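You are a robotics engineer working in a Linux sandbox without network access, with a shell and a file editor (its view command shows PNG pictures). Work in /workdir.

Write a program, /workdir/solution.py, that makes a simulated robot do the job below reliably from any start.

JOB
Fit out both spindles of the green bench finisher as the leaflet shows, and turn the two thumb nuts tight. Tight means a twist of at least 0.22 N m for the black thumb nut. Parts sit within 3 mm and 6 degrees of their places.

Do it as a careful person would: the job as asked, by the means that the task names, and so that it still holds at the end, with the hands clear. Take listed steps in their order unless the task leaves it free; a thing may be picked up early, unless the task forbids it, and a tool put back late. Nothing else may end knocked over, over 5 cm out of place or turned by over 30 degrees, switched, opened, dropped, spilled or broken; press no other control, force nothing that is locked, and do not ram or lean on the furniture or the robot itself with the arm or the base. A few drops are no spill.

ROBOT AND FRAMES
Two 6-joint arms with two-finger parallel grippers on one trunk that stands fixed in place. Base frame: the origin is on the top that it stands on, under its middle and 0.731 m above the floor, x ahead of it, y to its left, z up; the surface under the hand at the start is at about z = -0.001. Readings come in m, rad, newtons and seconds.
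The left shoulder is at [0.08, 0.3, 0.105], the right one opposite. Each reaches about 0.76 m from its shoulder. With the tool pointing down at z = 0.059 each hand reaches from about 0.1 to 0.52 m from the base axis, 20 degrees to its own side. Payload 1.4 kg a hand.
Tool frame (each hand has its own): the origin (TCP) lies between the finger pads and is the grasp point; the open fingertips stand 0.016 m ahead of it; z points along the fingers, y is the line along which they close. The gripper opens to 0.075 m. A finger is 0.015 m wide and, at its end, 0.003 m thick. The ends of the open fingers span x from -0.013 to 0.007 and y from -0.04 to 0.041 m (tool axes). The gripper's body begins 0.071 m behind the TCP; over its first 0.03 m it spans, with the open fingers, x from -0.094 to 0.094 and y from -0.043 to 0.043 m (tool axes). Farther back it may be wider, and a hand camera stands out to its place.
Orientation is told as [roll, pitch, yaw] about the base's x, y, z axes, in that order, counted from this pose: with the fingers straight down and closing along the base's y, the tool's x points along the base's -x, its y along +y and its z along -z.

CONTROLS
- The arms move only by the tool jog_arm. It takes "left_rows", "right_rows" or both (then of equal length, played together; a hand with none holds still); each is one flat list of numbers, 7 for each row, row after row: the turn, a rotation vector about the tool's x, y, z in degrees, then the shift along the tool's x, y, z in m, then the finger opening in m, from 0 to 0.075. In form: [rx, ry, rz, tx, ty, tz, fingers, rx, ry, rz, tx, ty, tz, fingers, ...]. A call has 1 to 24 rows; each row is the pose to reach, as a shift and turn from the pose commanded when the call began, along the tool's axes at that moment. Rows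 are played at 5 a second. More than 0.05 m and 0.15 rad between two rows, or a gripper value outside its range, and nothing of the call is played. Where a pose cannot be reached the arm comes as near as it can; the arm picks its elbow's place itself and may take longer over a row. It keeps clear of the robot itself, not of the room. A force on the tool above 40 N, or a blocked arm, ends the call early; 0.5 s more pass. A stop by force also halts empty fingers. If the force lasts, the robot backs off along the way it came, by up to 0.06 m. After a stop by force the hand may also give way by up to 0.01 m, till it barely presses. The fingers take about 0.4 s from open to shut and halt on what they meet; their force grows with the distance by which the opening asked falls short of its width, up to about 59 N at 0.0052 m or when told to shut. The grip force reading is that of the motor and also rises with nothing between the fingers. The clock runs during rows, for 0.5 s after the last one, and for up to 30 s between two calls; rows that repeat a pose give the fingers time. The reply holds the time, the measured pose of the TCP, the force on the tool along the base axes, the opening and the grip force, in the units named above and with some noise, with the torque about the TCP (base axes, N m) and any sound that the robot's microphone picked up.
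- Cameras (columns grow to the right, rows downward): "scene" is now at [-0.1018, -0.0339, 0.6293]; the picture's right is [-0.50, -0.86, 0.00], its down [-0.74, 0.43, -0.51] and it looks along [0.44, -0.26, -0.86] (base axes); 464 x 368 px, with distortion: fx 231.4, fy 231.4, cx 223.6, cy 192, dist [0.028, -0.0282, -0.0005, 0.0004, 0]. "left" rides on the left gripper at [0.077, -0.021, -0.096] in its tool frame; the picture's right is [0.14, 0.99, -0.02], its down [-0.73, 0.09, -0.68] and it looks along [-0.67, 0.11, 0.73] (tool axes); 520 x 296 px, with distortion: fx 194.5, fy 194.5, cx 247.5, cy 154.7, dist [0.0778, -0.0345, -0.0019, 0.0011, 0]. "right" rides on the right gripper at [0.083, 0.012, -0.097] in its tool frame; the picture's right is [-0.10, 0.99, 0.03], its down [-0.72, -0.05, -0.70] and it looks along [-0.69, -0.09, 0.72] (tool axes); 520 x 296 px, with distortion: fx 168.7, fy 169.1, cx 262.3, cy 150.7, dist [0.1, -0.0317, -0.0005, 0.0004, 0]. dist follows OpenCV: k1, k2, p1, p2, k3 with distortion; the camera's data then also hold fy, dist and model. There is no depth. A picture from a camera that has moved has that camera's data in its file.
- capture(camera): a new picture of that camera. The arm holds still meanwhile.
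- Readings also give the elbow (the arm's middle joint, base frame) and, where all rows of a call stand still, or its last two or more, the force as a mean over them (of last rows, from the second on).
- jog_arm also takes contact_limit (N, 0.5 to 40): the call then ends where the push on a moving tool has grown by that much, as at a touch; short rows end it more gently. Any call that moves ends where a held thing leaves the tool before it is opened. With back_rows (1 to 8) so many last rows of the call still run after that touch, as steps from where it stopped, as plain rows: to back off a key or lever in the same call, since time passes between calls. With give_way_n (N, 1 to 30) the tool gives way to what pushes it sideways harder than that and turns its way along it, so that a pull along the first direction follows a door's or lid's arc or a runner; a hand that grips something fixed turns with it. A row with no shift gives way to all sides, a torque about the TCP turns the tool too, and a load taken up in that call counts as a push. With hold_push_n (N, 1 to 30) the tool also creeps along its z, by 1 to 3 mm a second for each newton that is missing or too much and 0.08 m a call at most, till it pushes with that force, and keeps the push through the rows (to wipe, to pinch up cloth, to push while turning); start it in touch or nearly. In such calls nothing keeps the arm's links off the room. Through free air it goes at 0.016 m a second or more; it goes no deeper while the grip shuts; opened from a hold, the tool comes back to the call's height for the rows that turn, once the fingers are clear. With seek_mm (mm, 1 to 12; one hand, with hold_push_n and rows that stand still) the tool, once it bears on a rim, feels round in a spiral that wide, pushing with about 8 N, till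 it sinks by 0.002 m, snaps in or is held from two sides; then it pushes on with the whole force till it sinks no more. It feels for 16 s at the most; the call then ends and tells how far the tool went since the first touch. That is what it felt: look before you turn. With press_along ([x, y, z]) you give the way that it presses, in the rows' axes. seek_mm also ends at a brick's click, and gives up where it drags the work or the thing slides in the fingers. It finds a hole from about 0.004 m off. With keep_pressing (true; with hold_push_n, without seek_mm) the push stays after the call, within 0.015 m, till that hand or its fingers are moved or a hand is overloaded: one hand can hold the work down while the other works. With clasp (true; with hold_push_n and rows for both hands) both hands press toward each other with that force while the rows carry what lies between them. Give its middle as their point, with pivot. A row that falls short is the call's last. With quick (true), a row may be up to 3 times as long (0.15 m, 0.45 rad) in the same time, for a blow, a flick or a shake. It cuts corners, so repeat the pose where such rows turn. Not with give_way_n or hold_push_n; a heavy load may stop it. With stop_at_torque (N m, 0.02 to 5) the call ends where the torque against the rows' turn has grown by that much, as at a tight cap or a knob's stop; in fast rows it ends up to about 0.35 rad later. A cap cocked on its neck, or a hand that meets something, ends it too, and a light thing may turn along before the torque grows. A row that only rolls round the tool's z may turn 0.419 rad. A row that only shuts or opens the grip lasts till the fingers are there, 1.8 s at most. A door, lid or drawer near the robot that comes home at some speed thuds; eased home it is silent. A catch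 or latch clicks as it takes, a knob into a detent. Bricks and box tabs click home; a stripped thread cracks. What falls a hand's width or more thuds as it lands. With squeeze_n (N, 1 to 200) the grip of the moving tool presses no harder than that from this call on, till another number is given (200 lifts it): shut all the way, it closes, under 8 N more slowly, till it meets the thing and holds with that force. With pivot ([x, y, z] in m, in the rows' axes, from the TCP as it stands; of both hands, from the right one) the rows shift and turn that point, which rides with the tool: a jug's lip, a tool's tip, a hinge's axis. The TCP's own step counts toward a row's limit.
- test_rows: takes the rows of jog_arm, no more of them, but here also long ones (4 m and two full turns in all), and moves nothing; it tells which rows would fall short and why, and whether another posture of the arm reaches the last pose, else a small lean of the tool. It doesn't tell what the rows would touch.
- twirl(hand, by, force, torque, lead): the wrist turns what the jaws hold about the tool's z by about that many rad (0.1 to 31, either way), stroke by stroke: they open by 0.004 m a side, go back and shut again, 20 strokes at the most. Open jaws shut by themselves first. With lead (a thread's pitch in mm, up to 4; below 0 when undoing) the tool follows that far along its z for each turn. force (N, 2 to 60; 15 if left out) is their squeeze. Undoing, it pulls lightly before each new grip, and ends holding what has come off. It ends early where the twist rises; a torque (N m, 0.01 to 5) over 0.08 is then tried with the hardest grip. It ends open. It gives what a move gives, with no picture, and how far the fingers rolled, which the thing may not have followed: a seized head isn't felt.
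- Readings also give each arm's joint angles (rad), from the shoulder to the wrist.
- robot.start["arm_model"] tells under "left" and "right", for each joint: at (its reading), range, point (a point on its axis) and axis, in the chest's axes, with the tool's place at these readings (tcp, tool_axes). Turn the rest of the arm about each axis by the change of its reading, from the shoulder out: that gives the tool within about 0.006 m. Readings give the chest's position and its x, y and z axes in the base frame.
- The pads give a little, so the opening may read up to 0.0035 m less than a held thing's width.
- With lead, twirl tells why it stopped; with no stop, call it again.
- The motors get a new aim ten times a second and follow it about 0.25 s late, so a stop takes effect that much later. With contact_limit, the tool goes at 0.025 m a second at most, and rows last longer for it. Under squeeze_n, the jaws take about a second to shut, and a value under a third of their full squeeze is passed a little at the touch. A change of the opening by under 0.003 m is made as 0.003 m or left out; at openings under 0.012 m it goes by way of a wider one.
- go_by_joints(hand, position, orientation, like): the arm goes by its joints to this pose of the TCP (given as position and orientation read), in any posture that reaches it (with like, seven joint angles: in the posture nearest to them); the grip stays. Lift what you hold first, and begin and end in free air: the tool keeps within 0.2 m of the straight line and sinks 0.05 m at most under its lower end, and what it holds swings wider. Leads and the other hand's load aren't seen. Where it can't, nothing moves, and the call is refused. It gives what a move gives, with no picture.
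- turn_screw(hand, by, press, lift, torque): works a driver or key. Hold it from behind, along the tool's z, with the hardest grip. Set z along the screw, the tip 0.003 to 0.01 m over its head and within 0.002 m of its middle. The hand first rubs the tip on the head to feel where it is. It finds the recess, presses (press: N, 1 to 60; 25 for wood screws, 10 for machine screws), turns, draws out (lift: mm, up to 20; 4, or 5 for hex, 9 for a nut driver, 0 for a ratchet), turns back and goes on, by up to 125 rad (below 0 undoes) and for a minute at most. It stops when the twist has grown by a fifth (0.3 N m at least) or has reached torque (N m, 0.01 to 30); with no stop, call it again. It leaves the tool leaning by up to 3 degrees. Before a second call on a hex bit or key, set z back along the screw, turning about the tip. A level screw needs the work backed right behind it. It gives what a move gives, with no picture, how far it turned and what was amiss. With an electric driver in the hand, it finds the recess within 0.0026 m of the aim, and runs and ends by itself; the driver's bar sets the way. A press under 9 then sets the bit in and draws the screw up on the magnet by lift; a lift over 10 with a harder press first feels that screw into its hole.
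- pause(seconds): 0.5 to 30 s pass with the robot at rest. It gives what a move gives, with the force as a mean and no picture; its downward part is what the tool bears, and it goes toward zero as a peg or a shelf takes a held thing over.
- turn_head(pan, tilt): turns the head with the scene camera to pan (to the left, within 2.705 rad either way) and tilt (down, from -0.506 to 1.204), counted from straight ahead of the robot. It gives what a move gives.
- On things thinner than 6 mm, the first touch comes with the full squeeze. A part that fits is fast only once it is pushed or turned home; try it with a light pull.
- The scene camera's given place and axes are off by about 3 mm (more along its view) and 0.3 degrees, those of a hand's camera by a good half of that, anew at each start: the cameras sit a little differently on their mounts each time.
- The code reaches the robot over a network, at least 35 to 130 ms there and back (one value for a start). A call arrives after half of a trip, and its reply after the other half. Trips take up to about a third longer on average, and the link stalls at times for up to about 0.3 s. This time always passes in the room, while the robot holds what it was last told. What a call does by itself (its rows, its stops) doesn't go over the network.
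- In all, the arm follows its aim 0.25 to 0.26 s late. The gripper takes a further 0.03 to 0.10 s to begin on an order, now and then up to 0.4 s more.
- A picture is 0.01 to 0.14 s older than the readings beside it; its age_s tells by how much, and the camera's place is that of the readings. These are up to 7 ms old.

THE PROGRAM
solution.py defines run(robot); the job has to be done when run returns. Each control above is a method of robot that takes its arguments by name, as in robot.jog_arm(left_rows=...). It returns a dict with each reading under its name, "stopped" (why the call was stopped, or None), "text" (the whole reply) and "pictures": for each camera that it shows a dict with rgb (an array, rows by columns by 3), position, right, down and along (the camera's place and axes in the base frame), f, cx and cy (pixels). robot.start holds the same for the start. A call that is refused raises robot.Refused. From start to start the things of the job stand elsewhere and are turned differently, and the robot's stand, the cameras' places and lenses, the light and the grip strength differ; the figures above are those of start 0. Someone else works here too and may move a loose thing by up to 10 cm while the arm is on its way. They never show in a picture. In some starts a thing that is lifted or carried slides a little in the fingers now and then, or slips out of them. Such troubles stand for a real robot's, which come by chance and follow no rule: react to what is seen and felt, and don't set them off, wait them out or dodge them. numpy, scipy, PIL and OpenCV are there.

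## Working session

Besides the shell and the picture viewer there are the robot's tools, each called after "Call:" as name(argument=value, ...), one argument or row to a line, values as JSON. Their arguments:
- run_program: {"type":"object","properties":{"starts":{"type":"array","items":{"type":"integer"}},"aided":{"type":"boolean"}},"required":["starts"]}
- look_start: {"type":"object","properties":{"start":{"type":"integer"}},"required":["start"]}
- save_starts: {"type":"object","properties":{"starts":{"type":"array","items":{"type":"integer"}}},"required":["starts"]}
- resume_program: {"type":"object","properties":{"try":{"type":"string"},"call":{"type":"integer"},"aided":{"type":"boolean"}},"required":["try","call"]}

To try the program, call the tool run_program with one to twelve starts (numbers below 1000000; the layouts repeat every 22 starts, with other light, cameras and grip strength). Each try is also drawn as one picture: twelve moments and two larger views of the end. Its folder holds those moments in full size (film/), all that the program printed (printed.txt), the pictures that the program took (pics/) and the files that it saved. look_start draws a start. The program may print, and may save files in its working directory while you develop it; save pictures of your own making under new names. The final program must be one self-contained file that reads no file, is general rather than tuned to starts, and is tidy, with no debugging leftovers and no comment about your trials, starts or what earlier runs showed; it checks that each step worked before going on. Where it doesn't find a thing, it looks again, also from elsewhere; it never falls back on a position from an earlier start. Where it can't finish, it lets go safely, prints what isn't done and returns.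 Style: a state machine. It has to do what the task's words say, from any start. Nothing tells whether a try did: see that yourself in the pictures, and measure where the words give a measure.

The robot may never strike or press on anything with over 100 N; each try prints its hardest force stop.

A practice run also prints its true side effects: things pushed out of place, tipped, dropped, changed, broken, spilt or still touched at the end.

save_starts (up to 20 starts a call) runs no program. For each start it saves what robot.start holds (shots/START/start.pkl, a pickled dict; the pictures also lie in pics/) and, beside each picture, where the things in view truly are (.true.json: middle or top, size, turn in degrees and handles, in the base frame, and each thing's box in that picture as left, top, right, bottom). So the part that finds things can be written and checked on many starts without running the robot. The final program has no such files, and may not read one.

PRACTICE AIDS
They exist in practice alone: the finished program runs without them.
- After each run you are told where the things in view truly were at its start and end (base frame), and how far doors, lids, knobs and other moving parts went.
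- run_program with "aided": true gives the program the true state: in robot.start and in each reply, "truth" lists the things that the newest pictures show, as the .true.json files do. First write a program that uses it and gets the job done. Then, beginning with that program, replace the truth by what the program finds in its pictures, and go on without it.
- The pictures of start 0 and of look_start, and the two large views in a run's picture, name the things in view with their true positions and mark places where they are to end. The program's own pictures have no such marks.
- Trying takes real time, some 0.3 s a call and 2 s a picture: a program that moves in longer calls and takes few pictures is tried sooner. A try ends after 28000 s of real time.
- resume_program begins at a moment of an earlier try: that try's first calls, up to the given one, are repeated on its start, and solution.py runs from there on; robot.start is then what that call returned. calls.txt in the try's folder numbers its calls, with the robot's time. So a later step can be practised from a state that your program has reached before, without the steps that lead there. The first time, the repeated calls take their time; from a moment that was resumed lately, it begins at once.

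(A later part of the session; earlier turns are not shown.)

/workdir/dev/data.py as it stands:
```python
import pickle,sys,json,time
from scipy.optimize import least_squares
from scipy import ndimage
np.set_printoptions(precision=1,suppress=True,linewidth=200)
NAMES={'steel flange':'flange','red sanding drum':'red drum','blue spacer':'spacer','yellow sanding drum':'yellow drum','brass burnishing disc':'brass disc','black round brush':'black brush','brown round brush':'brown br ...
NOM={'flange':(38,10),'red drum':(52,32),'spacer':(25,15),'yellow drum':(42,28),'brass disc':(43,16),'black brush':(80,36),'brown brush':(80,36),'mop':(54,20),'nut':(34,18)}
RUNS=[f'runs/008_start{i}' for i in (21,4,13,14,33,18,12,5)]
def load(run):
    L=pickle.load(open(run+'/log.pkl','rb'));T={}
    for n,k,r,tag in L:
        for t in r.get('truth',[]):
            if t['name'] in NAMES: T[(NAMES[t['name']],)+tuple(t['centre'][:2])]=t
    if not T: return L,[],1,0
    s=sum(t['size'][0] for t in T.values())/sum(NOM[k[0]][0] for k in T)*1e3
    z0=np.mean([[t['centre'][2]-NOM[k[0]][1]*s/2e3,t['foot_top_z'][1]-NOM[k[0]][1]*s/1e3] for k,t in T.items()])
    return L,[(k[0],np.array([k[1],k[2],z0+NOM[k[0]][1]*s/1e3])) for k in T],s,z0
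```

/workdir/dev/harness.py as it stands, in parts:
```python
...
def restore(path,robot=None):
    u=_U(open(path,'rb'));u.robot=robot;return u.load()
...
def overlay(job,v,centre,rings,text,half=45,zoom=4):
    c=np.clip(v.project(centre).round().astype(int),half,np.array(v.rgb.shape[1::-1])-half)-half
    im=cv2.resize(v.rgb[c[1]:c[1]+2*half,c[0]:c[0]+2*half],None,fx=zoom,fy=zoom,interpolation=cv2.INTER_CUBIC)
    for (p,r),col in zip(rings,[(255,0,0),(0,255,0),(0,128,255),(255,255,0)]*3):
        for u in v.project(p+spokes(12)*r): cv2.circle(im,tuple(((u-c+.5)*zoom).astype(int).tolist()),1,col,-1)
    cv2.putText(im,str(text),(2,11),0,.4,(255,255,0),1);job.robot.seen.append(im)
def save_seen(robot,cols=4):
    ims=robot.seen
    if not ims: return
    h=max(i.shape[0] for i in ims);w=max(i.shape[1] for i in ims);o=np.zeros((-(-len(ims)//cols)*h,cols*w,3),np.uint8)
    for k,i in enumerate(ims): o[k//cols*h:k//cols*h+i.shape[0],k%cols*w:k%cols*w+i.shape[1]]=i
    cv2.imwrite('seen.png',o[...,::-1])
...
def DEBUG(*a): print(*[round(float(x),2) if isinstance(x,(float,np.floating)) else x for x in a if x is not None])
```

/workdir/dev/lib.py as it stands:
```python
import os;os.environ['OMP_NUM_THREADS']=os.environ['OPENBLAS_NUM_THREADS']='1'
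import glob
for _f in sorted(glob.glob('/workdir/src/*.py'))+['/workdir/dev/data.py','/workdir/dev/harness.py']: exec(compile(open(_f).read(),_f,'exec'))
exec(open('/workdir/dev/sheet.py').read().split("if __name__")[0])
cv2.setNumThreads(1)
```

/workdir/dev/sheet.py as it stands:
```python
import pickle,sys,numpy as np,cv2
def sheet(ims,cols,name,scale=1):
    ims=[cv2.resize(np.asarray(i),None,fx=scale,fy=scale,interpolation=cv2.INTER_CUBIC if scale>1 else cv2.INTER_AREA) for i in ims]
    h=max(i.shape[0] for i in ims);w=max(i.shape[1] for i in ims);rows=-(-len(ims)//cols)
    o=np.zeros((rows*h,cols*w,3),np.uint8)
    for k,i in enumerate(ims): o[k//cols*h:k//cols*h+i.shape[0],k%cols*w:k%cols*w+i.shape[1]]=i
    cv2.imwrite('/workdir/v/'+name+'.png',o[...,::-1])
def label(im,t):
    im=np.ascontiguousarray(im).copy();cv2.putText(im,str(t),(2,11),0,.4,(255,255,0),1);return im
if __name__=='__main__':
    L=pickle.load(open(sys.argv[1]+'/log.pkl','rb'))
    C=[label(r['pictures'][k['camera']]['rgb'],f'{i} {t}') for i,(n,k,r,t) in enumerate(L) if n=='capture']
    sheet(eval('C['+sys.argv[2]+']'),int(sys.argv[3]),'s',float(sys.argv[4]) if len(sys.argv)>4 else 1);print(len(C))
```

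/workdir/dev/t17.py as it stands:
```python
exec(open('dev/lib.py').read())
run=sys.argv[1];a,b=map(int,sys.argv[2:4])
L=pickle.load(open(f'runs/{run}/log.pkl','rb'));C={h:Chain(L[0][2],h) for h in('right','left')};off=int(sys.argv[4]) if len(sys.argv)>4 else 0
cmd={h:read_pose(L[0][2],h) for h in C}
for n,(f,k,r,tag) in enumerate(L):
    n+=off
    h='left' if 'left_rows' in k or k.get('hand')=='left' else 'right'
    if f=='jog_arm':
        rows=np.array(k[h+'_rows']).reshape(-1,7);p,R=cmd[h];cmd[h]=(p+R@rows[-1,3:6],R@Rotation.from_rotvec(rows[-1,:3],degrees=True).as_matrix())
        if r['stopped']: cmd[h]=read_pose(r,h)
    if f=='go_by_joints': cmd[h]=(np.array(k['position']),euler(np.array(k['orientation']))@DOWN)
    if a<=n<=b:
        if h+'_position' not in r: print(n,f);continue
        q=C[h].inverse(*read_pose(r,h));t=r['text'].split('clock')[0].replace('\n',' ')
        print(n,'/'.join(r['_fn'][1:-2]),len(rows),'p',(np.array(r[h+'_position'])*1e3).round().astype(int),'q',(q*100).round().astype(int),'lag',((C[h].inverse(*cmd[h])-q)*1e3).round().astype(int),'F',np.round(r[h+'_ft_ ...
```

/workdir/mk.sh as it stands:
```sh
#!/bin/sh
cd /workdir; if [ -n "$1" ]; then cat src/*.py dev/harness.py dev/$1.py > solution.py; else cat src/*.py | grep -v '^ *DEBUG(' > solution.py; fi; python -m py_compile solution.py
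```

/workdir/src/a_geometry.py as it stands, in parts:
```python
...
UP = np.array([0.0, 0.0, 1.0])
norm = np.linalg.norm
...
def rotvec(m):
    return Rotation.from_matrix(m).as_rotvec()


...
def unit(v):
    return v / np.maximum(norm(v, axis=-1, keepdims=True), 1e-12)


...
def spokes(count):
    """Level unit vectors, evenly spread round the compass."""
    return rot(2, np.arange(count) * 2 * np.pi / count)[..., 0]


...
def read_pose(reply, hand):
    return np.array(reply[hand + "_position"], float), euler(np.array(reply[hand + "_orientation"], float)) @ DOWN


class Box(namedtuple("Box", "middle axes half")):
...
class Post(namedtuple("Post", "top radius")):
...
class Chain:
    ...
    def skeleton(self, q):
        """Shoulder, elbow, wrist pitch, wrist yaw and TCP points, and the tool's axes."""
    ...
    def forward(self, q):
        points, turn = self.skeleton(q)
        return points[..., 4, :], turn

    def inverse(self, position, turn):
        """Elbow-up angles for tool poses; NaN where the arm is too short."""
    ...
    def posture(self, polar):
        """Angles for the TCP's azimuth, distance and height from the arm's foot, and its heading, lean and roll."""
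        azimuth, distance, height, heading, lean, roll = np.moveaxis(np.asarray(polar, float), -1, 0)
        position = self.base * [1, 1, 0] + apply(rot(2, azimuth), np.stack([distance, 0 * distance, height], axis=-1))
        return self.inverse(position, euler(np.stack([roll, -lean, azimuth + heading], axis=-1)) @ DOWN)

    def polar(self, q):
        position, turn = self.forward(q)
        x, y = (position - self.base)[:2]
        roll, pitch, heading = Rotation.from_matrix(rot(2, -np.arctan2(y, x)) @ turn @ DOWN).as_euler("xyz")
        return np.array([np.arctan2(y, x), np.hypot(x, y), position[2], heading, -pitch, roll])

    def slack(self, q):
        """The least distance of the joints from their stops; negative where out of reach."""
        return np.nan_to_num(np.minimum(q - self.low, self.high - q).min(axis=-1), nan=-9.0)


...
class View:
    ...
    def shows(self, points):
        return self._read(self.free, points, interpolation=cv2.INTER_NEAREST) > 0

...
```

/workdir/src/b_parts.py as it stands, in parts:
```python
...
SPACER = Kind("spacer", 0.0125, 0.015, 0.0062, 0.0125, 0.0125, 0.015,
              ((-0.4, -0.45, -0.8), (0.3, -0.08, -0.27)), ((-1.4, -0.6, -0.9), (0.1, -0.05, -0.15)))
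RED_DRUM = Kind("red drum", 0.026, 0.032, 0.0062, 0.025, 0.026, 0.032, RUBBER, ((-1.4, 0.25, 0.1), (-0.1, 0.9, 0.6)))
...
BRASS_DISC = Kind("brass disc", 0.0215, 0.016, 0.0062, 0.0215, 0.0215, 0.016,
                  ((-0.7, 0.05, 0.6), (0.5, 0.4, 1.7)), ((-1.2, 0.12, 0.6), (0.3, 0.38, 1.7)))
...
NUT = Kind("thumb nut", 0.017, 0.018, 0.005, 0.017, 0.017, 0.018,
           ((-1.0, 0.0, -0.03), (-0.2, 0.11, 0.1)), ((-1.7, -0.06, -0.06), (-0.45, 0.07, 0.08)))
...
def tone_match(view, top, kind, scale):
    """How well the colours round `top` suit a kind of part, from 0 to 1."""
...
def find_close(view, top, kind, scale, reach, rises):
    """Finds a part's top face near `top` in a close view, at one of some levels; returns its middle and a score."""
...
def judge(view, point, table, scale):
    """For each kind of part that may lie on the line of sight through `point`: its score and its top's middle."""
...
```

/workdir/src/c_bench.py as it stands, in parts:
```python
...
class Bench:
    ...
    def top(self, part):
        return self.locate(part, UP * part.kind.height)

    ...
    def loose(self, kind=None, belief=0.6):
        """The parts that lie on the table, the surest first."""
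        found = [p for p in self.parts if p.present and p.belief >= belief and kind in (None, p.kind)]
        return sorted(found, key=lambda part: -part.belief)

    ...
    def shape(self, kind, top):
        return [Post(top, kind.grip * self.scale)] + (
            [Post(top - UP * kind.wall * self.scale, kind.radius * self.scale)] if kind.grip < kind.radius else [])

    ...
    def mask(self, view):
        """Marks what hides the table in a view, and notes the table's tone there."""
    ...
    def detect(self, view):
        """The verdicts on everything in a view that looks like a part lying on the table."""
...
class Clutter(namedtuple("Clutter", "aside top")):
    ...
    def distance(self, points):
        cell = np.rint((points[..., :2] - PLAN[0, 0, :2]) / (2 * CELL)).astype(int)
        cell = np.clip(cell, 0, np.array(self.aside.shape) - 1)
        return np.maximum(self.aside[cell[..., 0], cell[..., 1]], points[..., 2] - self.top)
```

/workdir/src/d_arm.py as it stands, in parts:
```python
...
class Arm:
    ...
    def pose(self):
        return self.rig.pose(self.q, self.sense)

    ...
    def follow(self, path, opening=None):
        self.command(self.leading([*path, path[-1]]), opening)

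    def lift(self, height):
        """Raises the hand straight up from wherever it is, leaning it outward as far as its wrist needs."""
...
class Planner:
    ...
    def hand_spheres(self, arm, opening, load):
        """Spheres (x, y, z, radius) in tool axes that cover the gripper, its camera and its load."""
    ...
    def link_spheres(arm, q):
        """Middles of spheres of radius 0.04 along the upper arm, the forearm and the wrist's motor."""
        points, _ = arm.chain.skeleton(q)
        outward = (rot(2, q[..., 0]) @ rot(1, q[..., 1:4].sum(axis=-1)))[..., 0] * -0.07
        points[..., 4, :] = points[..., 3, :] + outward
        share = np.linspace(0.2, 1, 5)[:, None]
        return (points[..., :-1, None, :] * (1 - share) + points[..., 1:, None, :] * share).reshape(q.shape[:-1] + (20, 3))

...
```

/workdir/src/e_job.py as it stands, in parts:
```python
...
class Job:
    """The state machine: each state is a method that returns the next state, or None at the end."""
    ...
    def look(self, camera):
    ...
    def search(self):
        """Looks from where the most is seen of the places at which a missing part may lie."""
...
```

```bash
cd /workdir && cat > dev/t19.py <<'EOF'
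exec(open('dev/lib.py').read())
import types
np.set_printoptions(precision=2)
def at_capture(run,n):
    L=pickle.load(open(f'runs/{run}/log.pkl','rb'));c=max(x for x in (int(f.split('job')[1][:-4]) for f in glob.glob(f'runs/{run}/job*.pkl')) if x<n)
    job=restore(f'runs/{run}/job{c}.pkl',types.SimpleNamespace(capture=lambda camera:L[n][2],seen=[]));h=L[n][1]['camera']
    m=max(i for i in range(n) if 'right_position' in L[i][2])
    for a in job.arms.values(): a.q=a.chain.inverse(*read_pose(L[m][2],a.hand));a.width=L[m][2][a.hand+'_width']
    if h!='scene': job.arm=job.arms[h]
    return job,job.look(h)
if __name__=='__main__':
  ims=[]
  for run,n,kind in (('021_start3',126,RED_DRUM),('021_start21',283,SPACER),('021_start21',457,SPACER),('021_start12',368,BRASS_DISC)):
    job,v=at_capture(run,n);B=job.bench;p=min(B.loose(kind),key=lambda p:norm(B.top(p)-job.arm.pose()[0]));top=B.top(p);B.mask(v)
    s,sc=find_close(v,top,kind,B.scale,.01,[0.]);print(run,top,v.position,'close',(s-top)*1e3,sc,tone_match(v,s,kind,B.scale),v.table_tone)
    print([(k.name,(t-top)*1e3) for k,t,_ in B.detect(v) if norm(t-top)<.04],{k.name:round(float(x[0]),2) for k,x in judge(v,top,B.table,B.scale).items()})
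    overlay(job,v,top,[(top,kind.face*B.scale)],n,75,2);ims+=job.robot.seen
  cv2.imwrite('/tmp/o.png',np.hstack(ims)[...,::-1])
EOF
python dev/t19.py; grep -v stroke runs/021_start21/out.txt | cut -c1-130 | awk '/plan mop/{f=1} f' | head -34
```

```text
021_start3 [ 0.29 -0.15  0.03] [ 0.28 -0.2   0.21] close [ 0.18 -1.03  0.  ] 0.87752646 0.261109042578885 [ 5.06 -0.02 -0.06]
[] {'flange': 0.03, 'red drum': 0.17, 'yellow drum': 0.06, 'thumb nut': 0.13}
021_start21 [ 0.14 -0.55  0.01] [ 0.12 -0.56  0.2 ] close [-1.83 -1.23 -0.  ] 0.8920481 0.27319759126124143 [ 4.7  -0.05 -0.09]
[] {'spacer': 0.18, 'red drum': 0.16, 'yellow drum': 0.05, 'mop': 0.02}
021_start21 [ 0.14 -0.55  0.01] [ 0.12 -0.56  0.21] close [ 0.56  1.15 -0.  ] 0.89878523 0.27272042060520807 [ 4.88 -0.06 -0.1 ]
[] {'spacer': 0.19, 'red drum': 0.1, 'yellow drum': 0.03, 'mop': 0.02}
021_start12 [0.43 0.16 0.01] [0.44 0.23 0.19] close [-0.28 -1.51  0.  ] 0.90971756 0.24097644825369566 [ 5.02 -0.08 -0.08]
[] {'brass disc': 0.17}
@ 184 plan mop [ 329.6 -522.6] right -0.47 11.34
  spot 0.96 [ 0.6 -0.   0. ]
  grip 49.8 58.04 [ 1.7 -0.7  0.3]
  load 0.67 [ 3.4 -0.  -2.6] [-1.9 -3.2  5.9]
   try [0.1 0.1 0. ] [ 0.4 -0.8  0. ] [ 0.4 -0.2 -7.8] 22.11 ([437, -388, 227], 4, -62.0)
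   stuck 53.29 31.09 ([436, -386, 205], 4, -62.0)
   stuck 61.17 31.73 ([436, -386, 205], 4, -63.0)
   stuck 61.97 31.65 ([437, -386, 206], 3, -63.0)
   stuck 62.02 31.88 ([437, -386, 205], 3, -63.0)
   stuck 62.14 31.71 ([437, -386, 205], 3, -63.0)
   stuck 61.94 31.69 ([437, -386, 206], 3, -63.0)
   stuck 62.23 32.11 ([437, -386, 205], 3, -62.0)
   stuck 62.17 31.88 ([437, -386, 205], 3, -63.0)
   stuck 62.07 31.88 ([437, -386, 205], 3, -63.0)
   stuck 62.11 31.57 ([437, -385, 206], 3, -63.0)
   stuck 61.94 31.7 ([437, -385, 206], 3, -63.0)
   stuck 61.63 31.62 ([437, -385, 206], 2, -64.0)
TROUBLE 235 Trouble in slide_down: the mop jams on its spindle
@ 243 plan mop [ 300. -395.] right -0.47 17.81
  spot 0.93 [-0.   0.6 -0. ]
  grip 49.5 58.03 [-0.2  2.1  1.1]
  load 0.69 [ 2.7  0.  -2.1] [-0.  -1.4  1. ]
   try [ 0.3 -0.4  0. ] [ 0.5 -0.1  0. ] [ 2.9 -0.2 -7. ] 17.71 ([438, -388, 223], 4, -65.0)
   stuck 52.03 26.31 ([436, -386, 205], 4, -65.0)
   stuck 56.28 28.04 ([437, -386, 204], 5, -64.0)
   stuck 58.98 29.41 ([437, -386, 203], 4, -65.0)
   stuck 60.76 32.23 ([437, -386, 199], 3, -64.0)
   stuck 62.98 34.61 ([437, -386, 197], 3, -66.0)
   stuck 66.89 39.2 ([437, -386, 193], 2, -65.0)
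   stuck 70.67 51.91 ([437, -386, 182], 1, -60.0)
   stuck 84.83 74.53 ([437, -387, 161], 0, -60.0)
   on
@ 280 plan spacer [ 140.9 -547.7] right -0.47 17.81
TROUBLE 283 Trouble in pick: the spacer is not where it was
```

View /tmp/o.png

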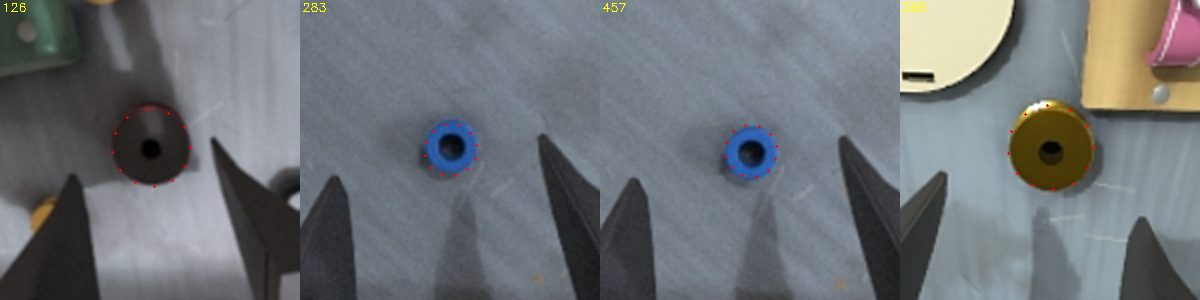

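```bash
cd /workdir && cat > dev/t20.py <<'EOF'
exec(open('dev/lib.py').read())
import types
np.set_printoptions(precision=1)
job=types.SimpleNamespace(robot=types.SimpleNamespace(seen=[]))
for run in sys.argv[1:]:
    for _,v,side,stack,tip,seat,scale in restore(f'runs/{run}/kept.pkl'):
        kind=stack[-1];top=seat+UP*(.011 if kind==NUT else 0)
        s,sc=find_close(v,top,kind,scale,.008,[0.])
        DEBUG(run[-2:],kind.name,sc,(s-top)*1e3,v.shows(top+spokes(20)*kind.face*scale).mean(),unit(v.position-top)[2])
        overlay(job,v,top,[(top,kind.face*scale),(tip,.005)],kind.name,45,2)
save_seen(job.robot,7)
EOF
python dev/t20.py 021_start12 021_start0
```

```text
12 flange 0.67 [ 0.  -1.8  0. ] 1.0 0.99
12 flange 0.73 [ 1.2 -1.2  0. ] 1.0 0.99
12 black brush 0.64 [ 1.   1.7 -0. ] 1.0 0.99
12 red drum 0.42 [ 1.6 -2.6  0. ] 1.0 0.99
12 mop 0.78 [ 0.8 -0.4  0. ] 1.0 0.99
12 spacer 0.48 [ 0.1 -1.1 -0. ] 1.0 0.99
12 spacer 0.5 [ 1.3 -1.7  0. ] 1.0 0.98
12 yellow drum 0.64 [-1.1 -3.4  0. ] 1.0 0.99
12 brown brush 0.81 [ 0.5  0.5 -0. ] 1.0 0.99
12 spacer 0.6 [0.7 0.1 0. ] 1.0 0.98
12 brass disc 0.68 [ 1.7  1.  -0. ] 1.0 0.98
12 flange 0.74 [ 1.3 -1.1  0. ] 1.0 0.98
12 flange 0.78 [-0.5 -1.1  0. ] 1.0 0.98
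12 thumb nut 0.73 [1.  0.9 0. ] 1.0 0.97
t0 flange 0.64 [ 1.7 -2.5  0. ] 1.0 0.99
t0 flange 0.7 [ 1.7  1.1 -0. ] 1.0 0.99
t0 black brush 0.66 [0.2 1.4 0. ] 1.0 1.0
t0 red drum 0.22 [-1.9 -6.   0. ] 1.0 0.88
t0 mop 0.8 [0.5 1.6 0. ] 1.0 0.99
t0 spacer 0.27 [ 0.9 -1.   0. ] 1.0 0.98
t0 spacer 0.53 [0.8 1.4 0. ] 1.0 0.99
t0 yellow drum 0.07 [-0.6 -0.2  0. ] 1.0 0.97
t0 brown brush 0.78 [ 0.9  0.3 -0. ] 1.0 0.99
t0 spacer 0.14 [-1.9 -7.6  0. ] 1.0 0.97
t0 brass disc 0.12 [-0.  -7.7  0. ] 0.9 0.96
t0 flange 0.23 [-0.  -1.9  0. ] 1.0 0.97
t0 flange 0.71 [0.5 0.5 0. ] 1.0 0.97
t0 thumb nut 0.48 [1.7 1.1 0. ] 1.0 0.96
t0 thumb nut 0.4 [ 3.  -0.6  0. ] 1.0 0.96
```

View /workdir/seen.png

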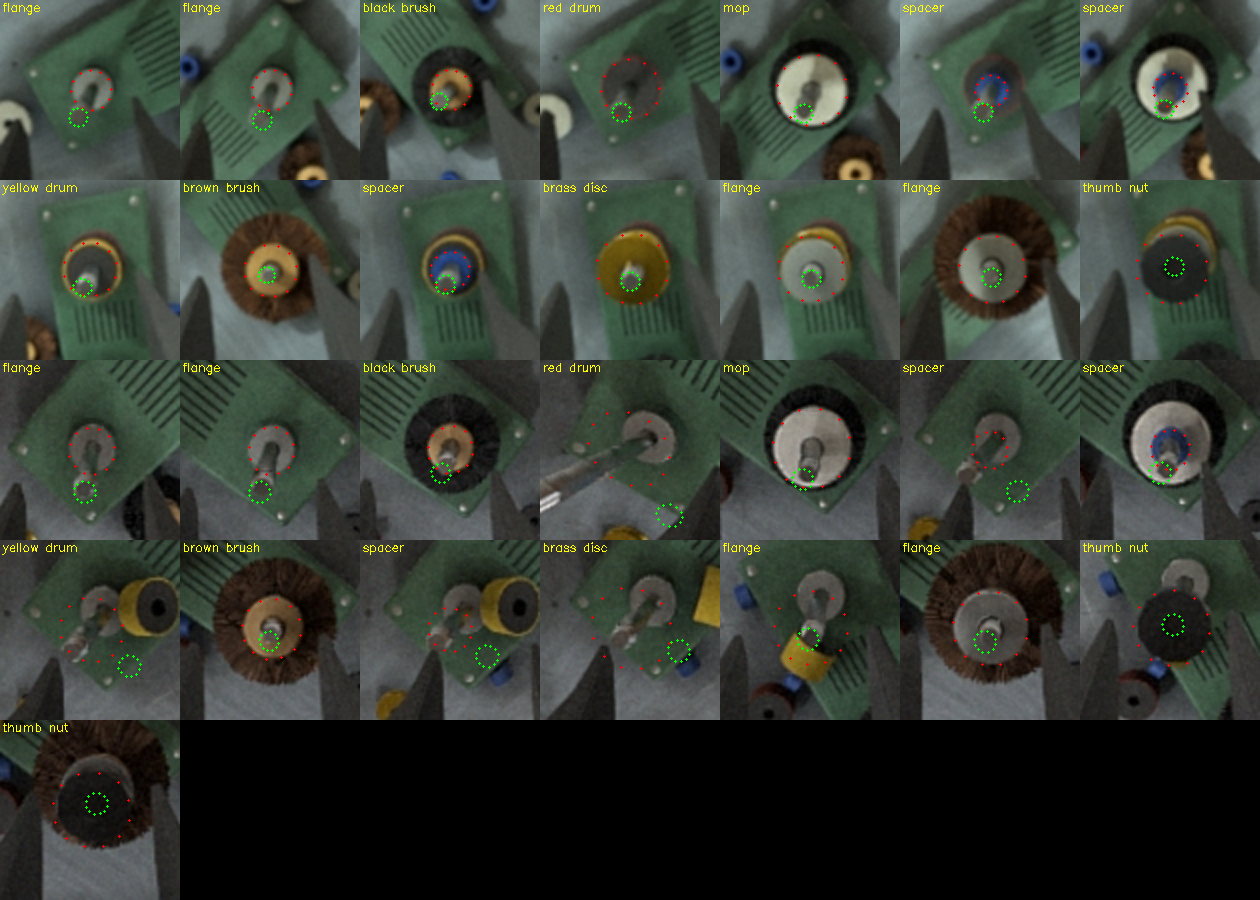

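```bash
cd /workdir && export W=0; python dev/t17.py 021_start0 471 480 | cut -c1-150;  python dev/t17.py 021_start0 314 323 | cut -c1-150; python dev/t17.py 021_start0 1252 1268 | cut -c1-150; grep -v stroke runs/021_start21/out.txt | grep -E "grip|plan" | paste - - | cut -c1-130 | head -12
```

```text
471 capture
472 pick/follow 6 p [ 308 -486   43] q [-95   1 203  95 -33 188] lag [ -7  16  14 -26 -20 -13] F [1 0 2] w 39.0 
473 settle/nudge 2 p [ 308 -486   43] q [-95   1 203  94 -33 188] lag [ -7  17  13 -23 -19 -13] F [2 1 2] w 39.0 
474 settle/nudge 2 p [ 308 -486   43] q [-95   1 203  94 -33 188] lag [ -7  17  13 -23 -19 -13] F [2 1 2] w 39.0 
475 settle/nudge 2 p [ 308 -486   43] q [-95   1 203  94 -33 188] lag [ -7  17  13 -23 -19 -13] F [2 1 2] w 39.0 
476 settle/nudge 2 p [ 308 -486   43] q [-95   1 203  94 -33 188] lag [ -7  17  13 -23 -19 -13] F [1 0 3] w 39.0 
477 settle/nudge 2 p [ 308 -486   43] q [-95   1 203  94 -33 188] lag [ -7  17  13 -23 -19 -13] F [1 1 2] w 39.0 
478 pick/follow 6 p [ 307 -486   21] q [-95   5 208  85 -33 188] lag [ -5  25  19 -40 -17 -14] F [-1  1  6] w 39.0 
479 settle/nudge 2 p [ 307 -485   21] q [-95   5 208  85 -34 187] lag [ -5  25  17 -52 -13 -11] F [-2  0  7] w 39.0 
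480 settle/nudge 2 p [ 307 -486   21] q [-96   6 208  85 -34 187] lag [ -4  24  18 -62 -13  -7] F [-2  2  6] w 39.0 
314 capture
315 pick/follow 6 p [140  41  47] q [105  14 189  94 -38 194] lag [  6  17  16 -27 -19  15] F [ 1 -1  4] w 37.2 
316 settle/nudge 2 p [140  42  47] q [105  14 189  93 -38 194] lag [  6  18  15 -21 -19  13] F [0 0 2] w 37.2 
317 pick/follow 6 p [138  40  25] q [106  18 194  84 -38 194] lag [  5  29  18 -40 -19  13] F [ 2 -4  7] w 36.9 
318 settle/nudge 2 p [138  40  25] q [106  18 194  84 -38 195] lag [  4  36  16 -50 -20  10] F [ 1 -6  8] w 36.9 
319 settle/nudge 2 p [138  40  25] q [106  18 194  84 -38 195] lag [  4  43  16 -60 -20  10] F [ 1 -7 10] w 36.9 
320 settle/nudge 2 p [138  41  25] q [106  18 194  84 -38 195] lag [  4  49  16 -70 -20  10] F [ 0 -8 10] w 36.9 
321 settle/nudge 2 p [138  41  25] q [106  18 195  84 -38 195] lag [  4  55  16 -80 -20  10] F [ 1 -6 11] w 36.9 
322 settle/nudge 2 p [138  41  25] q [105  18 194  84 -39 195] lag [  8  58  17 -83 -13  11] F [ 0 -8 14] w 36.9 
323 drive/pick 3 p [141  49  25] q [105  20 194  79 -41 195] lag [ 10  44  16 -34   6   7] F [ 1 -3  7] w 22.6 
1252 travel/follow 14 p [ 397 -337  228] q [-40   4 125 168 -35 192] lag [ 14 -28  22 -32 -21  -9] F [ 4 -3  3] w 32.0 
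1253 capture
1254 settle/nudge 2 p [ 401 -342  221] q [-40   5 127 165 -35 192] lag [  1  12  19 -26 -21  -3] F [0 2 3] w 32.0 
1255 settle/nudge 2 p [ 401 -340  220] q [-40   5 127 164 -35 192] lag [  4  12  15 -22 -21  -4] F [-1  0  1] w 32.0 
1256 settle/nudge 2 p [ 401 -340  220] q [-40   5 127 164 -35 192] lag [  4  12  15 -22 -21  -4] F [-1  1  2] w 32.0 
1257 settle/nudge 2 p [ 401 -340  220] q [-40   5 127 164 -35 192] lag [  4  12  15 -22 -21  -4] F [-1  0  2] w 32.0 
1258 settle/nudge 2 p [ 401 -340  220] q [-40   5 127 164 -35 192] lag [  4  12  15 -22 -21  -4] F [-1  0  1] w 32.0 
1259 take_aim/nudge 2 p [ 400 -339  220] q [-40   5 127 165 -36 192] lag [  5  13  15  15 -21  -5] F [1 0 1] w 32.0 
1260 take_aim/nudge 2 p [ 399 -338  220] q [-40   5 127 165 -36 192] lag [  5  13  15  16 -24  -5] F [0 0 2] w 32.0 
1261 take_aim/nudge 2 p [ 399 -338  220] q [-40   5 128 166 -36 192] lag [  4  13  13  14 -25  -5] F [0 1 1] w 32.0 
1262 take_aim/nudge 2 p [ 399 -338  220] q [-40   5 127 166 -36 192] lag [  4  12  15 -21 -23  -3] F [0 0 2] w 32.0 
1263 dip/follow 5 p [ 402 -337  215] q [-40   7 128 166 -37 192] lag [  6  43  13 -20 -12  -5] F [-7  0  4] w 32.0 
1264 dip/follow 4 p [ 402 -337  215] q [-40   7 128 165 -38 192] lag [  7  40  13 -20  -7  -5] F [-5  0  4] w 32.0 
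1265 dip/follow 3 p [ 401 -336  220] q [-40   6 127 166 -38 192] lag [  7 -29  18 -22  -6  -5] F [ 4 -3  2] w 32.0 
1266 take_aim/nudge 2 p [ 398 -335  219] q [-40   6 127 168 -38 192] lag [  6 -30  21  15  18  -4] F [ 5 -2  2] w 32.0 
1267 take_aim/nudge 2 p [ 396 -335  218] q [-40   6 127 168 -37 192] lag [  5 -26  16  15  19  -7] F [ 5 -4  2] w 32.0 
1268 take_aim/nudge 2 p [ 396 -335  218] q [-40   6 127 168 -37 192] lag [  6 -27  17 -25  23  -5] F [ 3 -2  3] w 32.0 
@ 36 plan flange [324.2 -94.1] right -0.44 19.1	  grip 39.9 40.83 [1.9 2.3 0.7]
@ 73 plan flange [ 234.7 -372.2] right -0.47 13.77	  grip 39.3 40.84 [0.9 1.6 1.7]
@ 113 plan black brush [ 310.1 -431.9] right -0.56 30.0	  grip 37.5 38.68 [ 0.4 -1.3  1.2]
@ 139 plan red drum [ 168.8 -321.3] right -0.44 19.1	  grip 51.9 55.86 [-3.   1.9  1.9]
@ 184 plan mop [ 329.6 -522.6] right -0.47 11.34	  grip 49.8 58.04 [ 1.7 -0.7  0.3]
@ 243 plan mop [ 300. -395.] right -0.47 17.81	  grip 49.5 58.03 [-0.2  2.1  1.1]
@ 280 plan spacer [ 140.9 -547.7] right -0.47 17.81	@ 283 plan spacer [ 295.4 -195.8] right -0.47 17.81
  grip 24.3 26.86 [ 0.8 -1.4  1. ]	@ 310 plan spacer [ 513.9 -330. ] right 0.2 4.46
  grip 24.9 26.86 [0.5 1.  0.2]	@ 329 plan spacer [ 315. -380.] right -0.47 17.81
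  grip 25.5 26.86 [1.2 1.5 1.1]	@ 360 plan yellow drum [ 222.2 -209.7] right -0.47 17.81
  grip 42.6 45.12 [ 2.1 -1.2  1.3]	@ 393 plan brown brush [ 437.  -553.5] right 0.5 30.0
  grip 37.5 38.67 [1.3 0.3 1. ]	@ 407 plan brown brush [ 300. -485.] right -0.56 30.0
```

```bash
cd /workdir && cat > dev/x4.py <<'EOF'
def run(robot):
    job=Job(robot);rng=np.random.default_rng(0);out=[]
    for arm in job.arms.values():
        arm.lift(0.25);arm.follow(np.linspace(arm.q, arm.rest, 10))
    arm=job.arm;C=arm.chain
    while len(out)<450:
        az,h,hd,le=rng.uniform([-1.7,.005,-2.8,-.65],[1.7,.2,2.8,.9]);h=h*rng.choice([.4,1]);op=rng.choice([.04,.075])
        if rng.random()<.5: le=rng.uniform(-.6,-.35)
        q=C.posture([[az,r,h,hd,le,0] for r in np.arange(.32,.03,-.016)])
        ok=C.slack(q)>.01
        if not ok[:5].all(): continue
        q=q[:np.argmin(np.r_[ok,0])][:19];mid=C.posture([az,.36,.3,0,.6,0])
        Q=np.vstack([np.linspace(arm.aim,mid,3)[1:],np.linspace(mid,q[0],5)[1:-1],q])
        (o,A),(p,R)=C.forward(arm.aim),C.forward(Q)
        rows=np.column_stack([np.degrees(rotvec(A.T@R)),(p-o)@A,np.full(len(Q),op)])
        try: r=robot.test_rows(right_rows=rows.ravel().tolist());out.append((Q,op,r['text']))
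        except robot.Refused as e: print(e);out.append((Q,op,'refused'))
    pickle.dump((robot.start,out),open('self.pkl','wb'))
    for o in out[:3]: print(o[2][:300])
EOF
./mk.sh x4
```

```text
(no output)
```

Call:
run_program(
  starts=[0],
  aided=true,
)

```text
start 0: the program ran to its end; ended at 52 s after 454 calls; force stops 0; side effects: none; picture: runs/022_start0/film.png
truly, at the start (base frame, m): steel flange middle [0.498, -0.37, 0.004], turned 95.0 degrees; red sanding drum middle [0.245, -0.323, 0.015], turned 104.0 degrees; blue spacer middle [0.192, -0.134, 0.007], turned -72.0 degrees; yellow sanding drum middle [0.089, -0.099, 0.013], turned -36.0 degrees; blue spacer middle [0.146, 0.035, 0.007], turned 27.0 degrees; brass burnishing disc middle [0.363, -0.06, 0.007], turned 92.0 degrees; steel flange middle [0.452, 0.06, 0.004], turned -140.0 degrees; steel flange middle [0.32, 0.051, 0.004], turned 81.0 degrees; black round brush middle [0.293, -0.204, 0.017], turned -32.0 degrees; white felt mop middle [0.508, -0.001, 0.009], turned -24.0 degrees; blue spacer middle [0.508, -0.546, 0.007], turned 109.0 degrees; brown round brush middle [0.263, -0.504, 0.017], turned -115.0 degrees; steel flange middle [0.483, -0.429, 0.004], turned 96.0 degrees; black thumb nut middle [0.226, -0.015, 0.008], turned -64.0 degrees; black thumb nut middle [0.393, -0.458, 0.008], turned 162.0 degrees; pink buckle strap middle [0.438, 0.248, 0.032], turned 4.0 degrees
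truly, at the end (base frame, m): steel flange middle [0.498, -0.37, 0.004], turned 95.0 degrees; red sanding drum middle [0.245, -0.323, 0.015], turned 104.0 degrees; blue spacer middle [0.192, -0.134, 0.007], turned -72.0 degrees; yellow sanding drum middle [0.089, -0.099, 0.013], turned -36.0 degrees; blue spacer middle [0.146, 0.035, 0.007], turned 27.0 degrees; brass burnishing disc middle [0.363, -0.06, 0.007], turned 92.0 degrees; steel flange middle [0.452, 0.06, 0.004], turned -140.0 degrees; steel flange middle [0.32, 0.051, 0.004], turned 81.0 degrees; black round brush middle [0.293, -0.204, 0.017], turned -32.0 degrees; white felt mop middle [0.508, -0.001, 0.009], turned -24.0 degrees; blue spacer middle [0.508, -0.546, 0.007], turned 109.0 degrees; brown round brush middle [0.263, -0.504, 0.017], turned -115.0 degrees; steel flange middle [0.483, -0.429, 0.004], turned 96.0 degrees; black thumb nut middle [0.226, -0.015, 0.008], turned -64.0 degrees; black thumb nut middle [0.393, -0.458, 0.008], turned 162.0 degrees; right black outsole middle [0.262, 0.334, 0.019], turned 1.0 degrees
right hand would fall short: row 6, 7, 8, 9, 10, 11, 12, 13, 14, 15, 16, 17, 18, 19 (row 6: joint 6 at its end (1 is at the shoulder); short by 0.025 m and 2.548 rad; no clear posture reaches the last pose from here; it does with the tool turned by [0.454, -0.122, 0.244] rad about the base axes)
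right hand would fall short: row 18, 19, 20, 21, 22, 23, 24 (row 18: the arm would meet the robot's body; short by 0.015 m and 0.0 rad; no clear posture reaches the last pose from here)
right hand would fall short: row 20, 21, 22, 23, 24 (row 20: the arm would meet the robot's body; short by 0.011 m and 0.0 rad; no clear posture reaches the last pose from here)
```

```bash
cd /workdir && cat > dev/t21.py <<'EOF'
exec(open('dev/lib.py').read())
import re,types,collections
start,out=pickle.load(open('runs/022_start0/self.pkl','rb'))
job=Job(types.SimpleNamespace(start=start));arm=job.arm;C=arm.chain;P=job.planner
E=[];OK=[];why=collections.Counter()
for Q,op,t in out:
    m=re.search(r'\(row (\d+): (.*?); short by ([\d.]+)',t)
    if not m: why[t[:30]]+=1;OK+=[(Q[-1],op)]*(t!='refused');continue
    n=int(m[1])-1;why[m[2],n>5]+=1
    if n>5 and 'meet' in m[2]:
        s=min(float(m[3])/.016,1);E.append((Q[n]*(1-s)+Q[n-1]*s,op,m[2]))
if __name__=='__main__':
  print(why);np.set_printoptions(precision=2)
  rows=[]
  for q,op,w in E:
    S=P.hand_spheres(arm,op,None);p,R=C.forward(q);H=p+S[:,:3]@R.T;L=P.link_spheres(arm,q)
    a=Post(C.base+UP*.04,.052).distance(H)-S[:,3];b=norm(H[:,None]-L[:5],axis=-1).min(-1)-.04-S[:,3];c=np.minimum(Post(UP*.12,.058).distance(H),Post(UP*.75,.035).distance(H))-S[:,3]
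    d=Box(C.base*[1,1,0],np.eye(3),np.array([.043,.112,.018])).distance(H)-S[:,3]
    k=np.argmin([x.min() for x in(a,b,c,d)]);x=(a,b,c,d)[k]
    rows.append([x.min()*1e3,k,*S[x.argmin(),:3]*1e3,*C.polar(q),op*1e3,q[2]])
  rows=np.array(sorted(rows));print(len(rows));print(rows[::len(rows)//22]);print(rows[-8:])
EOF
python dev/t21.py
```

```text
Counter({("the arm would meet the robot's body", True): 356, 'every row is in reach': 50, ("the arm would meet the robot's body", False): 30, ('joint 6 at its end (1 is at the shoulder)', False): 13, ('joint 4 at its end (1 is at the shoulder)', False): 1})
356
[[ -29.3     2.     10.     45.    -95.      1.48    0.32    0.06   -0.74    0.76   -0.     75.      2.05]
 [ -14.43    1.     91.64   11.72 -105.94   -0.6     0.11    0.02   -0.08   -0.36   -0.     40.      2.12]
 [ -11.23    1.     91.64   11.72 -105.94    0.69    0.13    0.08    0.32    0.03   -0.     75.      2.09]
 [  -7.87    0.     91.64   11.72 -105.94   -0.36    0.15    0.01   -0.34    0.38    0.     75.      2.48]
 [  -3.91    3.      8.    -40.5    15.     -1.44    0.13    0.03   -0.58   -0.06   -0.     75.      2.22]
 [  -2.07    0.    -48.26  -64.58  -41.     -0.45    0.12    0.12   -1.91   -0.37   -0.     75.      2.1 ]
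 [  -0.54    3.    -36.24  -55.85  -25.     -0.62    0.13    0.01   -1.07   -0.51   -0.     75.      2.16]
 [   0.84    0.      8.    -71.5   -65.      0.37    0.13    0.01   -1.73   -0.4    -0.     75.      2.4 ]
 [   2.02    3.    -58.87  -70.73  -49.     -1.22    0.17    0.01   -1.67   -0.58   -0.     75.      2.23]
 [   3.61    0.      8.     70.73  -49.     -0.71    0.12    0.06    1.5    -0.45    0.     75.      2.2 ]
 [   4.88    0.      8.    -70.73  -49.      0.66    0.12    0.05   -1.44   -0.38   -0.     75.      2.21]
 [   6.04    0.      8.     71.5   -57.     -1.06    0.12    0.06    1.29   -0.09   -0.     75.      2.2 ]
 [   7.44    3.     91.64   11.72 -105.94   -0.34    0.2     0.03    0.63    0.78   -0.     40.      2.48]
 [   8.54    3.     91.64   11.72 -105.94    0.37    0.14    0.01    0.76    0.65   -0.     40.      2.56]
 [   9.7     0.    -95.     71.5   -65.     -1.39    0.18    0.08    2.28   -0.49   -0.     75.      2.33]
 [  12.26    3.      8.    -23.     15.     -1.3     0.15    0.04   -1.17   -0.36   -0.     40.      2.1 ]
 [  13.49    1.     91.64   11.72 -105.94   -0.63    0.11    0.06   -0.58   -0.28   -0.     40.      2.12]
 [  15.06    0.      8.     53.23  -49.     -0.17    0.1     0.03    1.21   -0.42    0.     40.      2.26]
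 [  17.7     0.    -60.67  -71.5   -57.     -1.09    0.16    0.05   -2.06   -0.37    0.     75.      2.32]
 [  20.24    3.     -5.    -40.5    15.      1.17    0.14    0.05   -1.33   -0.53    0.     75.      2.09]
 [  22.27    0.    -37.78  -54.    -65.      0.63    0.14    0.05   -2.04   -0.57   -0.     40.      2.36]
 [  25.8     0.    -72.11  -54.    -65.     -0.8     0.16    0.08   -2.17   -0.38    0.     40.      2.28]
 [  34.99    3.     -5.    -23.     15.     -1.26    0.14    0.07   -1.2    -0.47    0.     40.      2.03]]
[[ 31.05   3.    -5.    23.    15.    -1.34   0.15   0.06   1.62  -0.22   0.    40.     2.18]
 [ 32.58   3.     8.   -23.    15.    -1.48   0.15   0.06  -1.24   0.41   0.    40.     2.2 ]
 [ 32.98   0.     8.    54.   -57.    -1.09   0.14   0.07   1.69  -0.46   0.    40.     2.19]
 [ 34.98   3.    -5.   -37.5   15.    -1.12   0.14   0.07  -0.93  -0.5   -0.    75.     1.96]
 [ 34.99   3.    -5.   -23.    15.    -1.26   0.14   0.07  -1.2   -0.47   0.    40.     2.03]
 [ 36.9    3.    -5.   -40.5   15.    -1.4    0.15   0.07  -1.06  -0.38  -0.    75.     1.98]
 [ 37.27   0.     8.   -40.5   15.    -0.95   0.13   0.07  -0.91  -0.37   0.    75.     2.02]
 [ 37.76   3.    -5.    23.    15.    -1.42   0.14   0.07   0.97  -0.13  -0.    40.     2.07]]
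```

```bash
cd /workdir && cat > dev/t22.py <<'EOF'
__name__='x';exec(open('dev/t21.py').read())
np.set_printoptions(precision=3)
L=pickle.load(open('runs/021_start0/log.pkl','rb'));q=C.inverse(*read_pose(L[170][2],'right'));print(C.base,C.offset,C.links,C.hand,C.polar(q));print(C.skeleton(q)[0])
S=P.hand_spheres(arm,.063,None);p,R=C.forward(q);H=p+S[:,:3]@R.T;a=Post(C.base+UP*.04,.052).distance(H)-S[:,3];print(a.min(),a[::-5].min(),H[a.argmin()],S[a.argmin()])
import matplotlib;matplotlib.use('Agg')
EOF
python dev/t22.py 2>&1 | tail -12; python - <<'EOF'
import json,glob,numpy as np
N=('flange','drum','spacer','disc','brush','mop','nut')
for s in range(22):
    T={}
    for f in glob.glob(f'/workdir/shots/{s}/pics/*.true.json'):
        d=json.load(open(f));d=d if isinstance(d,list) else d.get('things',d)
        for t in d:
            c=t.get('centre') or t.get('middle')
            if t['name'].split()[-1] in N: T[t['name'].split()[-1],round(c[0],3),round(c[1],3)]=1
    print(s,[(k[0],round(float(np.hypot(k[1]-.08,k[2]+.3)),3),round(float(np.arctan2(k[2]+.3,k[1]-.08)),1)) for k in T if np.hypot(k[1]-.08,k[2]+.3)<.15])
EOF
```

```text
[ 0.06  -0.3    0.105] 0.020024235097468597 [0.264 0.252 0.074] [ 0.044 -0.     0.166] [-0.08   0.186  0.085  2.406 -0.375  0.004]
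[[ 0.078 -0.291  0.105]
 [-0.054 -0.359  0.323]
 [ 0.169 -0.244  0.298]
 [ 0.176 -0.24   0.224]
 [ 0.245 -0.315  0.085]]
0.012448274717866283 0.036947672737411806 [ 0.12  -0.278  0.111] [-0.095  0.066 -0.065  0.   ]
Traceback (most recent call last):
  File "/workdir/dev/t22.py", line 5, in <module>
    import matplotlib;matplotlib.use('Agg')
    ^^^^^^^^^^^^^^^^^
ModuleNotFoundError: No module named 'matplotlib'
0 []
1 [('nut', 0.07, 0.2)]
2 [('brush', 0.103, 0.2), ('nut', 0.148, 1.5)]
3 [('spacer', 0.11, 0.5), ('nut', 0.142, -1.1)]
4 [('flange', 0.121, 0.6)]
5 [('disc', 0.082, -0.0)]
6 [('disc', 0.068, -0.2), ('mop', 0.15, 1.3), ('brush', 0.139, -1.5)]
7 [('drum', 0.13, -0.2)]
8 [('drum', 0.085, 0.2)]
9 []
10 [('spacer', 0.145, 1.7), ('disc', 0.089, -0.7)]
11 [('disc', 0.099, -0.2)]
12 [('drum', 0.12, -0.3)]
13 [('brush', 0.12, -0.8)]
14 [('flange', 0.148, 0.5), ('spacer', 0.085, 0.9), ('disc', 0.145, -1.9)]
15 [('nut', 0.093, 0.8)]
16 [('disc', 0.086, -0.1), ('flange', 0.144, 1.5)]
17 [('disc', 0.117, 0.5), ('spacer', 0.113, -0.6)]
18 [('disc', 0.109, -0.5), ('nut', 0.089, 0.8)]
19 [('nut', 0.102, 0.0)]
20 [('brush', 0.126, 0.5), ('flange', 0.139, -0.8)]
21 [('drum', 0.089, -0.2)]
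```

```bash
cd /workdir && cat > dev/t22.py <<'EOF'
__name__='x';exec(open('dev/t21.py').read())
np.set_printoptions(precision=2)
Q=np.array([e[0] for e in E]);op=np.array([e[1] for e in E]);pol=np.array([C.polar(q) for q in Q]);k=pol[:,1]<.28;Q,op,pol=Q[k],op[k],pol[k]
for mode in ('own','wide'):
  S=np.array([P.hand_spheres(arm,o if mode=='own' else .075,None) for o in op]);p,R=C.forward(Q);H=p[:,None]+S[...,:3]@R.transpose(0,2,1);L=P.link_spheres(arm,Q);sk=C.skeleton(Q)[0]
  cam=np.zeros(S.shape[1]);cam[-15]=1
  def parts(x):
    r=S[...,3]+cam*x[0];B=C.base*[1,1,0]
    a=Post(B+UP*x[1],x[2]).distance(H)-x[3]-r
    u=unit(sk[:,1]-sk[:,0])[:,None];d=H-sk[:,:1];t=np.clip((d*u).sum(-1),0,.26);b=norm(d-t[...,None]*u,axis=-1)-x[4]-r
    c=Box(B,np.eye(3),x[5:8]).distance(H)-x[8]-r
    e=np.minimum(Post(UP*.12,.058).distance(H),Post(UP*.75,.035).distance(H))-x[9]-r
    return np.array([a,b,c,e])
  f=lambda x:parts(x).min((0,2))*1e3
  s=least_squares(f,[-.01,.14,.05,.01,.035,.043,.112,.03,.01,0],loss='soft_l1',f_scale=2,x_scale=.01);r=f(s.x)
  print(mode,s.x*1e3,np.percentile(r,[0,2,10,50,90,98,100]))
  X=parts(s.x)
  for i in np.r_[np.argsort(r)[:3],np.argsort(r)[-5:]]: k,j=np.unravel_index(X[:,i].argmin(),X[:,i].shape);print('  ',round(r[i],1),k,S[i,j,:3]*1e3,pol[i,:5],op[i])
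EOF
python dev/t22.py 2>&1 | tail -22
```

```text
own [ -5.45 147.11  76.2  -16.39  32.06  62.88 129.6   81.59 -24.15 -13.79] [-23.52 -18.48  -8.3   -0.09  11.67  16.99  20.17]
   -23.5 0 [-37.78 -71.5  -65.  ] [ 0.36  0.13  0.02 -2.14 -0.58] 0.075
   -23.2 0 [-37.78 -71.5  -57.  ] [ 0.47  0.13  0.01 -2.11 -0.6 ] 0.075
   -21.6 0 [  8.  -40.5  15. ] [ 0.49  0.08  0.03 -0.92 -0.55] 0.075
   18.0 0 [-72.11 -54.   -65.  ] [-0.8   0.16  0.08 -2.17 -0.38] 0.04
   19.1 0 [-95.  54. -65.] [-0.76  0.17  0.07  2.26 -0.36] 0.04
   19.2 0 [ -3.44  54.   -65.  ] [-0.49  0.13  0.05  1.45  0.29] 0.04
   19.2 0 [-95.  54. -65.] [-1.17  0.17  0.1   2.28 -0.42] 0.04
   20.2 2 [  8.    53.23 -49.  ] [ 1.03  0.19  0.03  1.57 -0.57] 0.04
wide [ -2.64 153.3   84.04 -27.16  29.47  52.03 118.92  70.95 -17.25 -17.53] [-21.48 -17.65  -6.14  -0.14   6.02  12.14  18.04]
   -21.5 0 [-72.11 -71.5  -65.  ] [ 0.31  0.14  0.01 -2.31 -0.58] 0.04
   -20.6 0 [-37.78 -71.5  -65.  ] [ 0.36  0.13  0.02 -2.14 -0.58] 0.075
   -20.3 0 [-37.78 -71.5  -57.  ] [ 0.47  0.13  0.01 -2.11 -0.6 ] 0.075
   16.2 1 [  91.64   11.72 -105.94] [-1.    0.12  0.04  0.72 -0.34] 0.04
   16.3 0 [  91.64   11.72 -105.94] [ 0.16  0.13  0.05  0.62 -0.06] 0.075
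   16.4 0 [ 8.  40.5 15. ] [-0.78  0.11  0.05  0.82 -0.34] 0.04
   16.7 2 [ -3.25  64.58 -41.  ] [ 1.03  0.19  0.03  1.57 -0.57] 0.04
   18.0 2 [  8.    55.85 -25.  ] [ 1.1   0.18  0.04  1.39 -0.55] 0.04
```

```bash
cd /workdir && cat > dev/t23.py <<'EOF'
__name__='x';exec(open('dev/t21.py').read())
np.set_printoptions(precision=0)
Q=np.array([e[0] for e in E]);op=np.array([e[1] for e in E]);pol=np.array([C.polar(q) for q in Q]);k=pol[:,1]<.24;Q,op,pol=Q[k],op[k],pol[k]
p,R=C.forward(Q);sk=C.skeleton(Q)[0];B=C.base*[1,1,0];u=unit(sk[:,1]-sk[:,0])[:,None]
def parts(x):
    s=x[:16].reshape(4,4);s=np.vstack([s,(s[0]+s[1])/2,(s[1]+s[2])/2,(s[0]+s[2])/2]);S=np.vstack([s,s*[1,-1,1,1],x[16:20]]);H=p[:,None]+S[:,:3]@R.transpose(0,2,1);y=x[20:]
    a=Post(B+[y[0],0,y[1]],0).distance(H)-.05
    d=H-sk[:,:1];t=np.clip((d*u).sum(-1),0,.26);b=norm(d-t[...,None]*u,axis=-1)-y[2]
    c=Box(B,np.eye(3),y[3:6]).distance(H)-y[6]
    return np.array([a,b,c])-S[:,3]
f=lambda x:parts(x).min((0,2))*1e3
x0=np.array([0,.04,.005,.02, 0,.05,-.06,.03, -.08,.05,-.06,.03, -.044,0,-.12,.04, .09,.012,-.105,.015, 0,.12,.035,.02,.11,.02,.03]);rng=np.random.default_rng(0);best=None
for i in range(40):
    s=least_squares(f,(x0 if best is None or i<12 else best.x)+rng.normal(0,.008,len(x0)),loss='soft_l1',f_scale=1,x_scale=.01,max_nfev=60)
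    if best is None or s.cost<best.cost: best=s
r=f(best.x);print(best.x[:20].reshape(5,4)*1e3,best.x[20:]*1e3,np.percentile(r,[0,2,10,50,90,98,100]),[r[op==o].mean() for o in(.04,.075)])
X=parts(best.x);print(collections.Counter([tuple(map(int,np.unravel_index(X[:,i].argmin(),X[:,i].shape))) for i in range(len(r))]))
EOF
time python dev/t23.py 2>&1 | tail -22
```

```text
[[   6.   44.    7.    4.]
 [  -3.   50.  -63.   20.]
 [ -77.   53.  -65.   17.]
 [ -20.    4. -141.   38.]
 [  84.   21. -116.   18.]] [-12. 112.  44.  10.  81.  50.  24.] [-16.  -8.  -4.  -0.   4.   7.  27.] [np.float64(0.17661623383815547), np.float64(0.0010637530185992525)]
Counter({(1, 14): 62, (1, 8): 35, (1, 1): 32, (2, 7): 22, (2, 0): 20, (2, 11): 20, (1, 11): 17, (2, 4): 15, (2, 2): 15, (1, 2): 12, (2, 13): 11, (1, 9): 10, (2, 14): 9, (1, 12): 9, (2, 9): 8, (2, 8): 7, (1, 5): 6, (1, 4): 6, (2, 1): 5, (2, 12): 5, (2, 5): 4, (2, 6): 3, (1, 10): 3, (1, 13): 3, (1, 7): 2, (1, 0): 2, (1, 3): 1, (0, 14): 1, (1, 6): 1, (0, 12): 1, (0, 7): 1})
real	0m27.625s
user	0m27.568s
sys	0m0.049s
```

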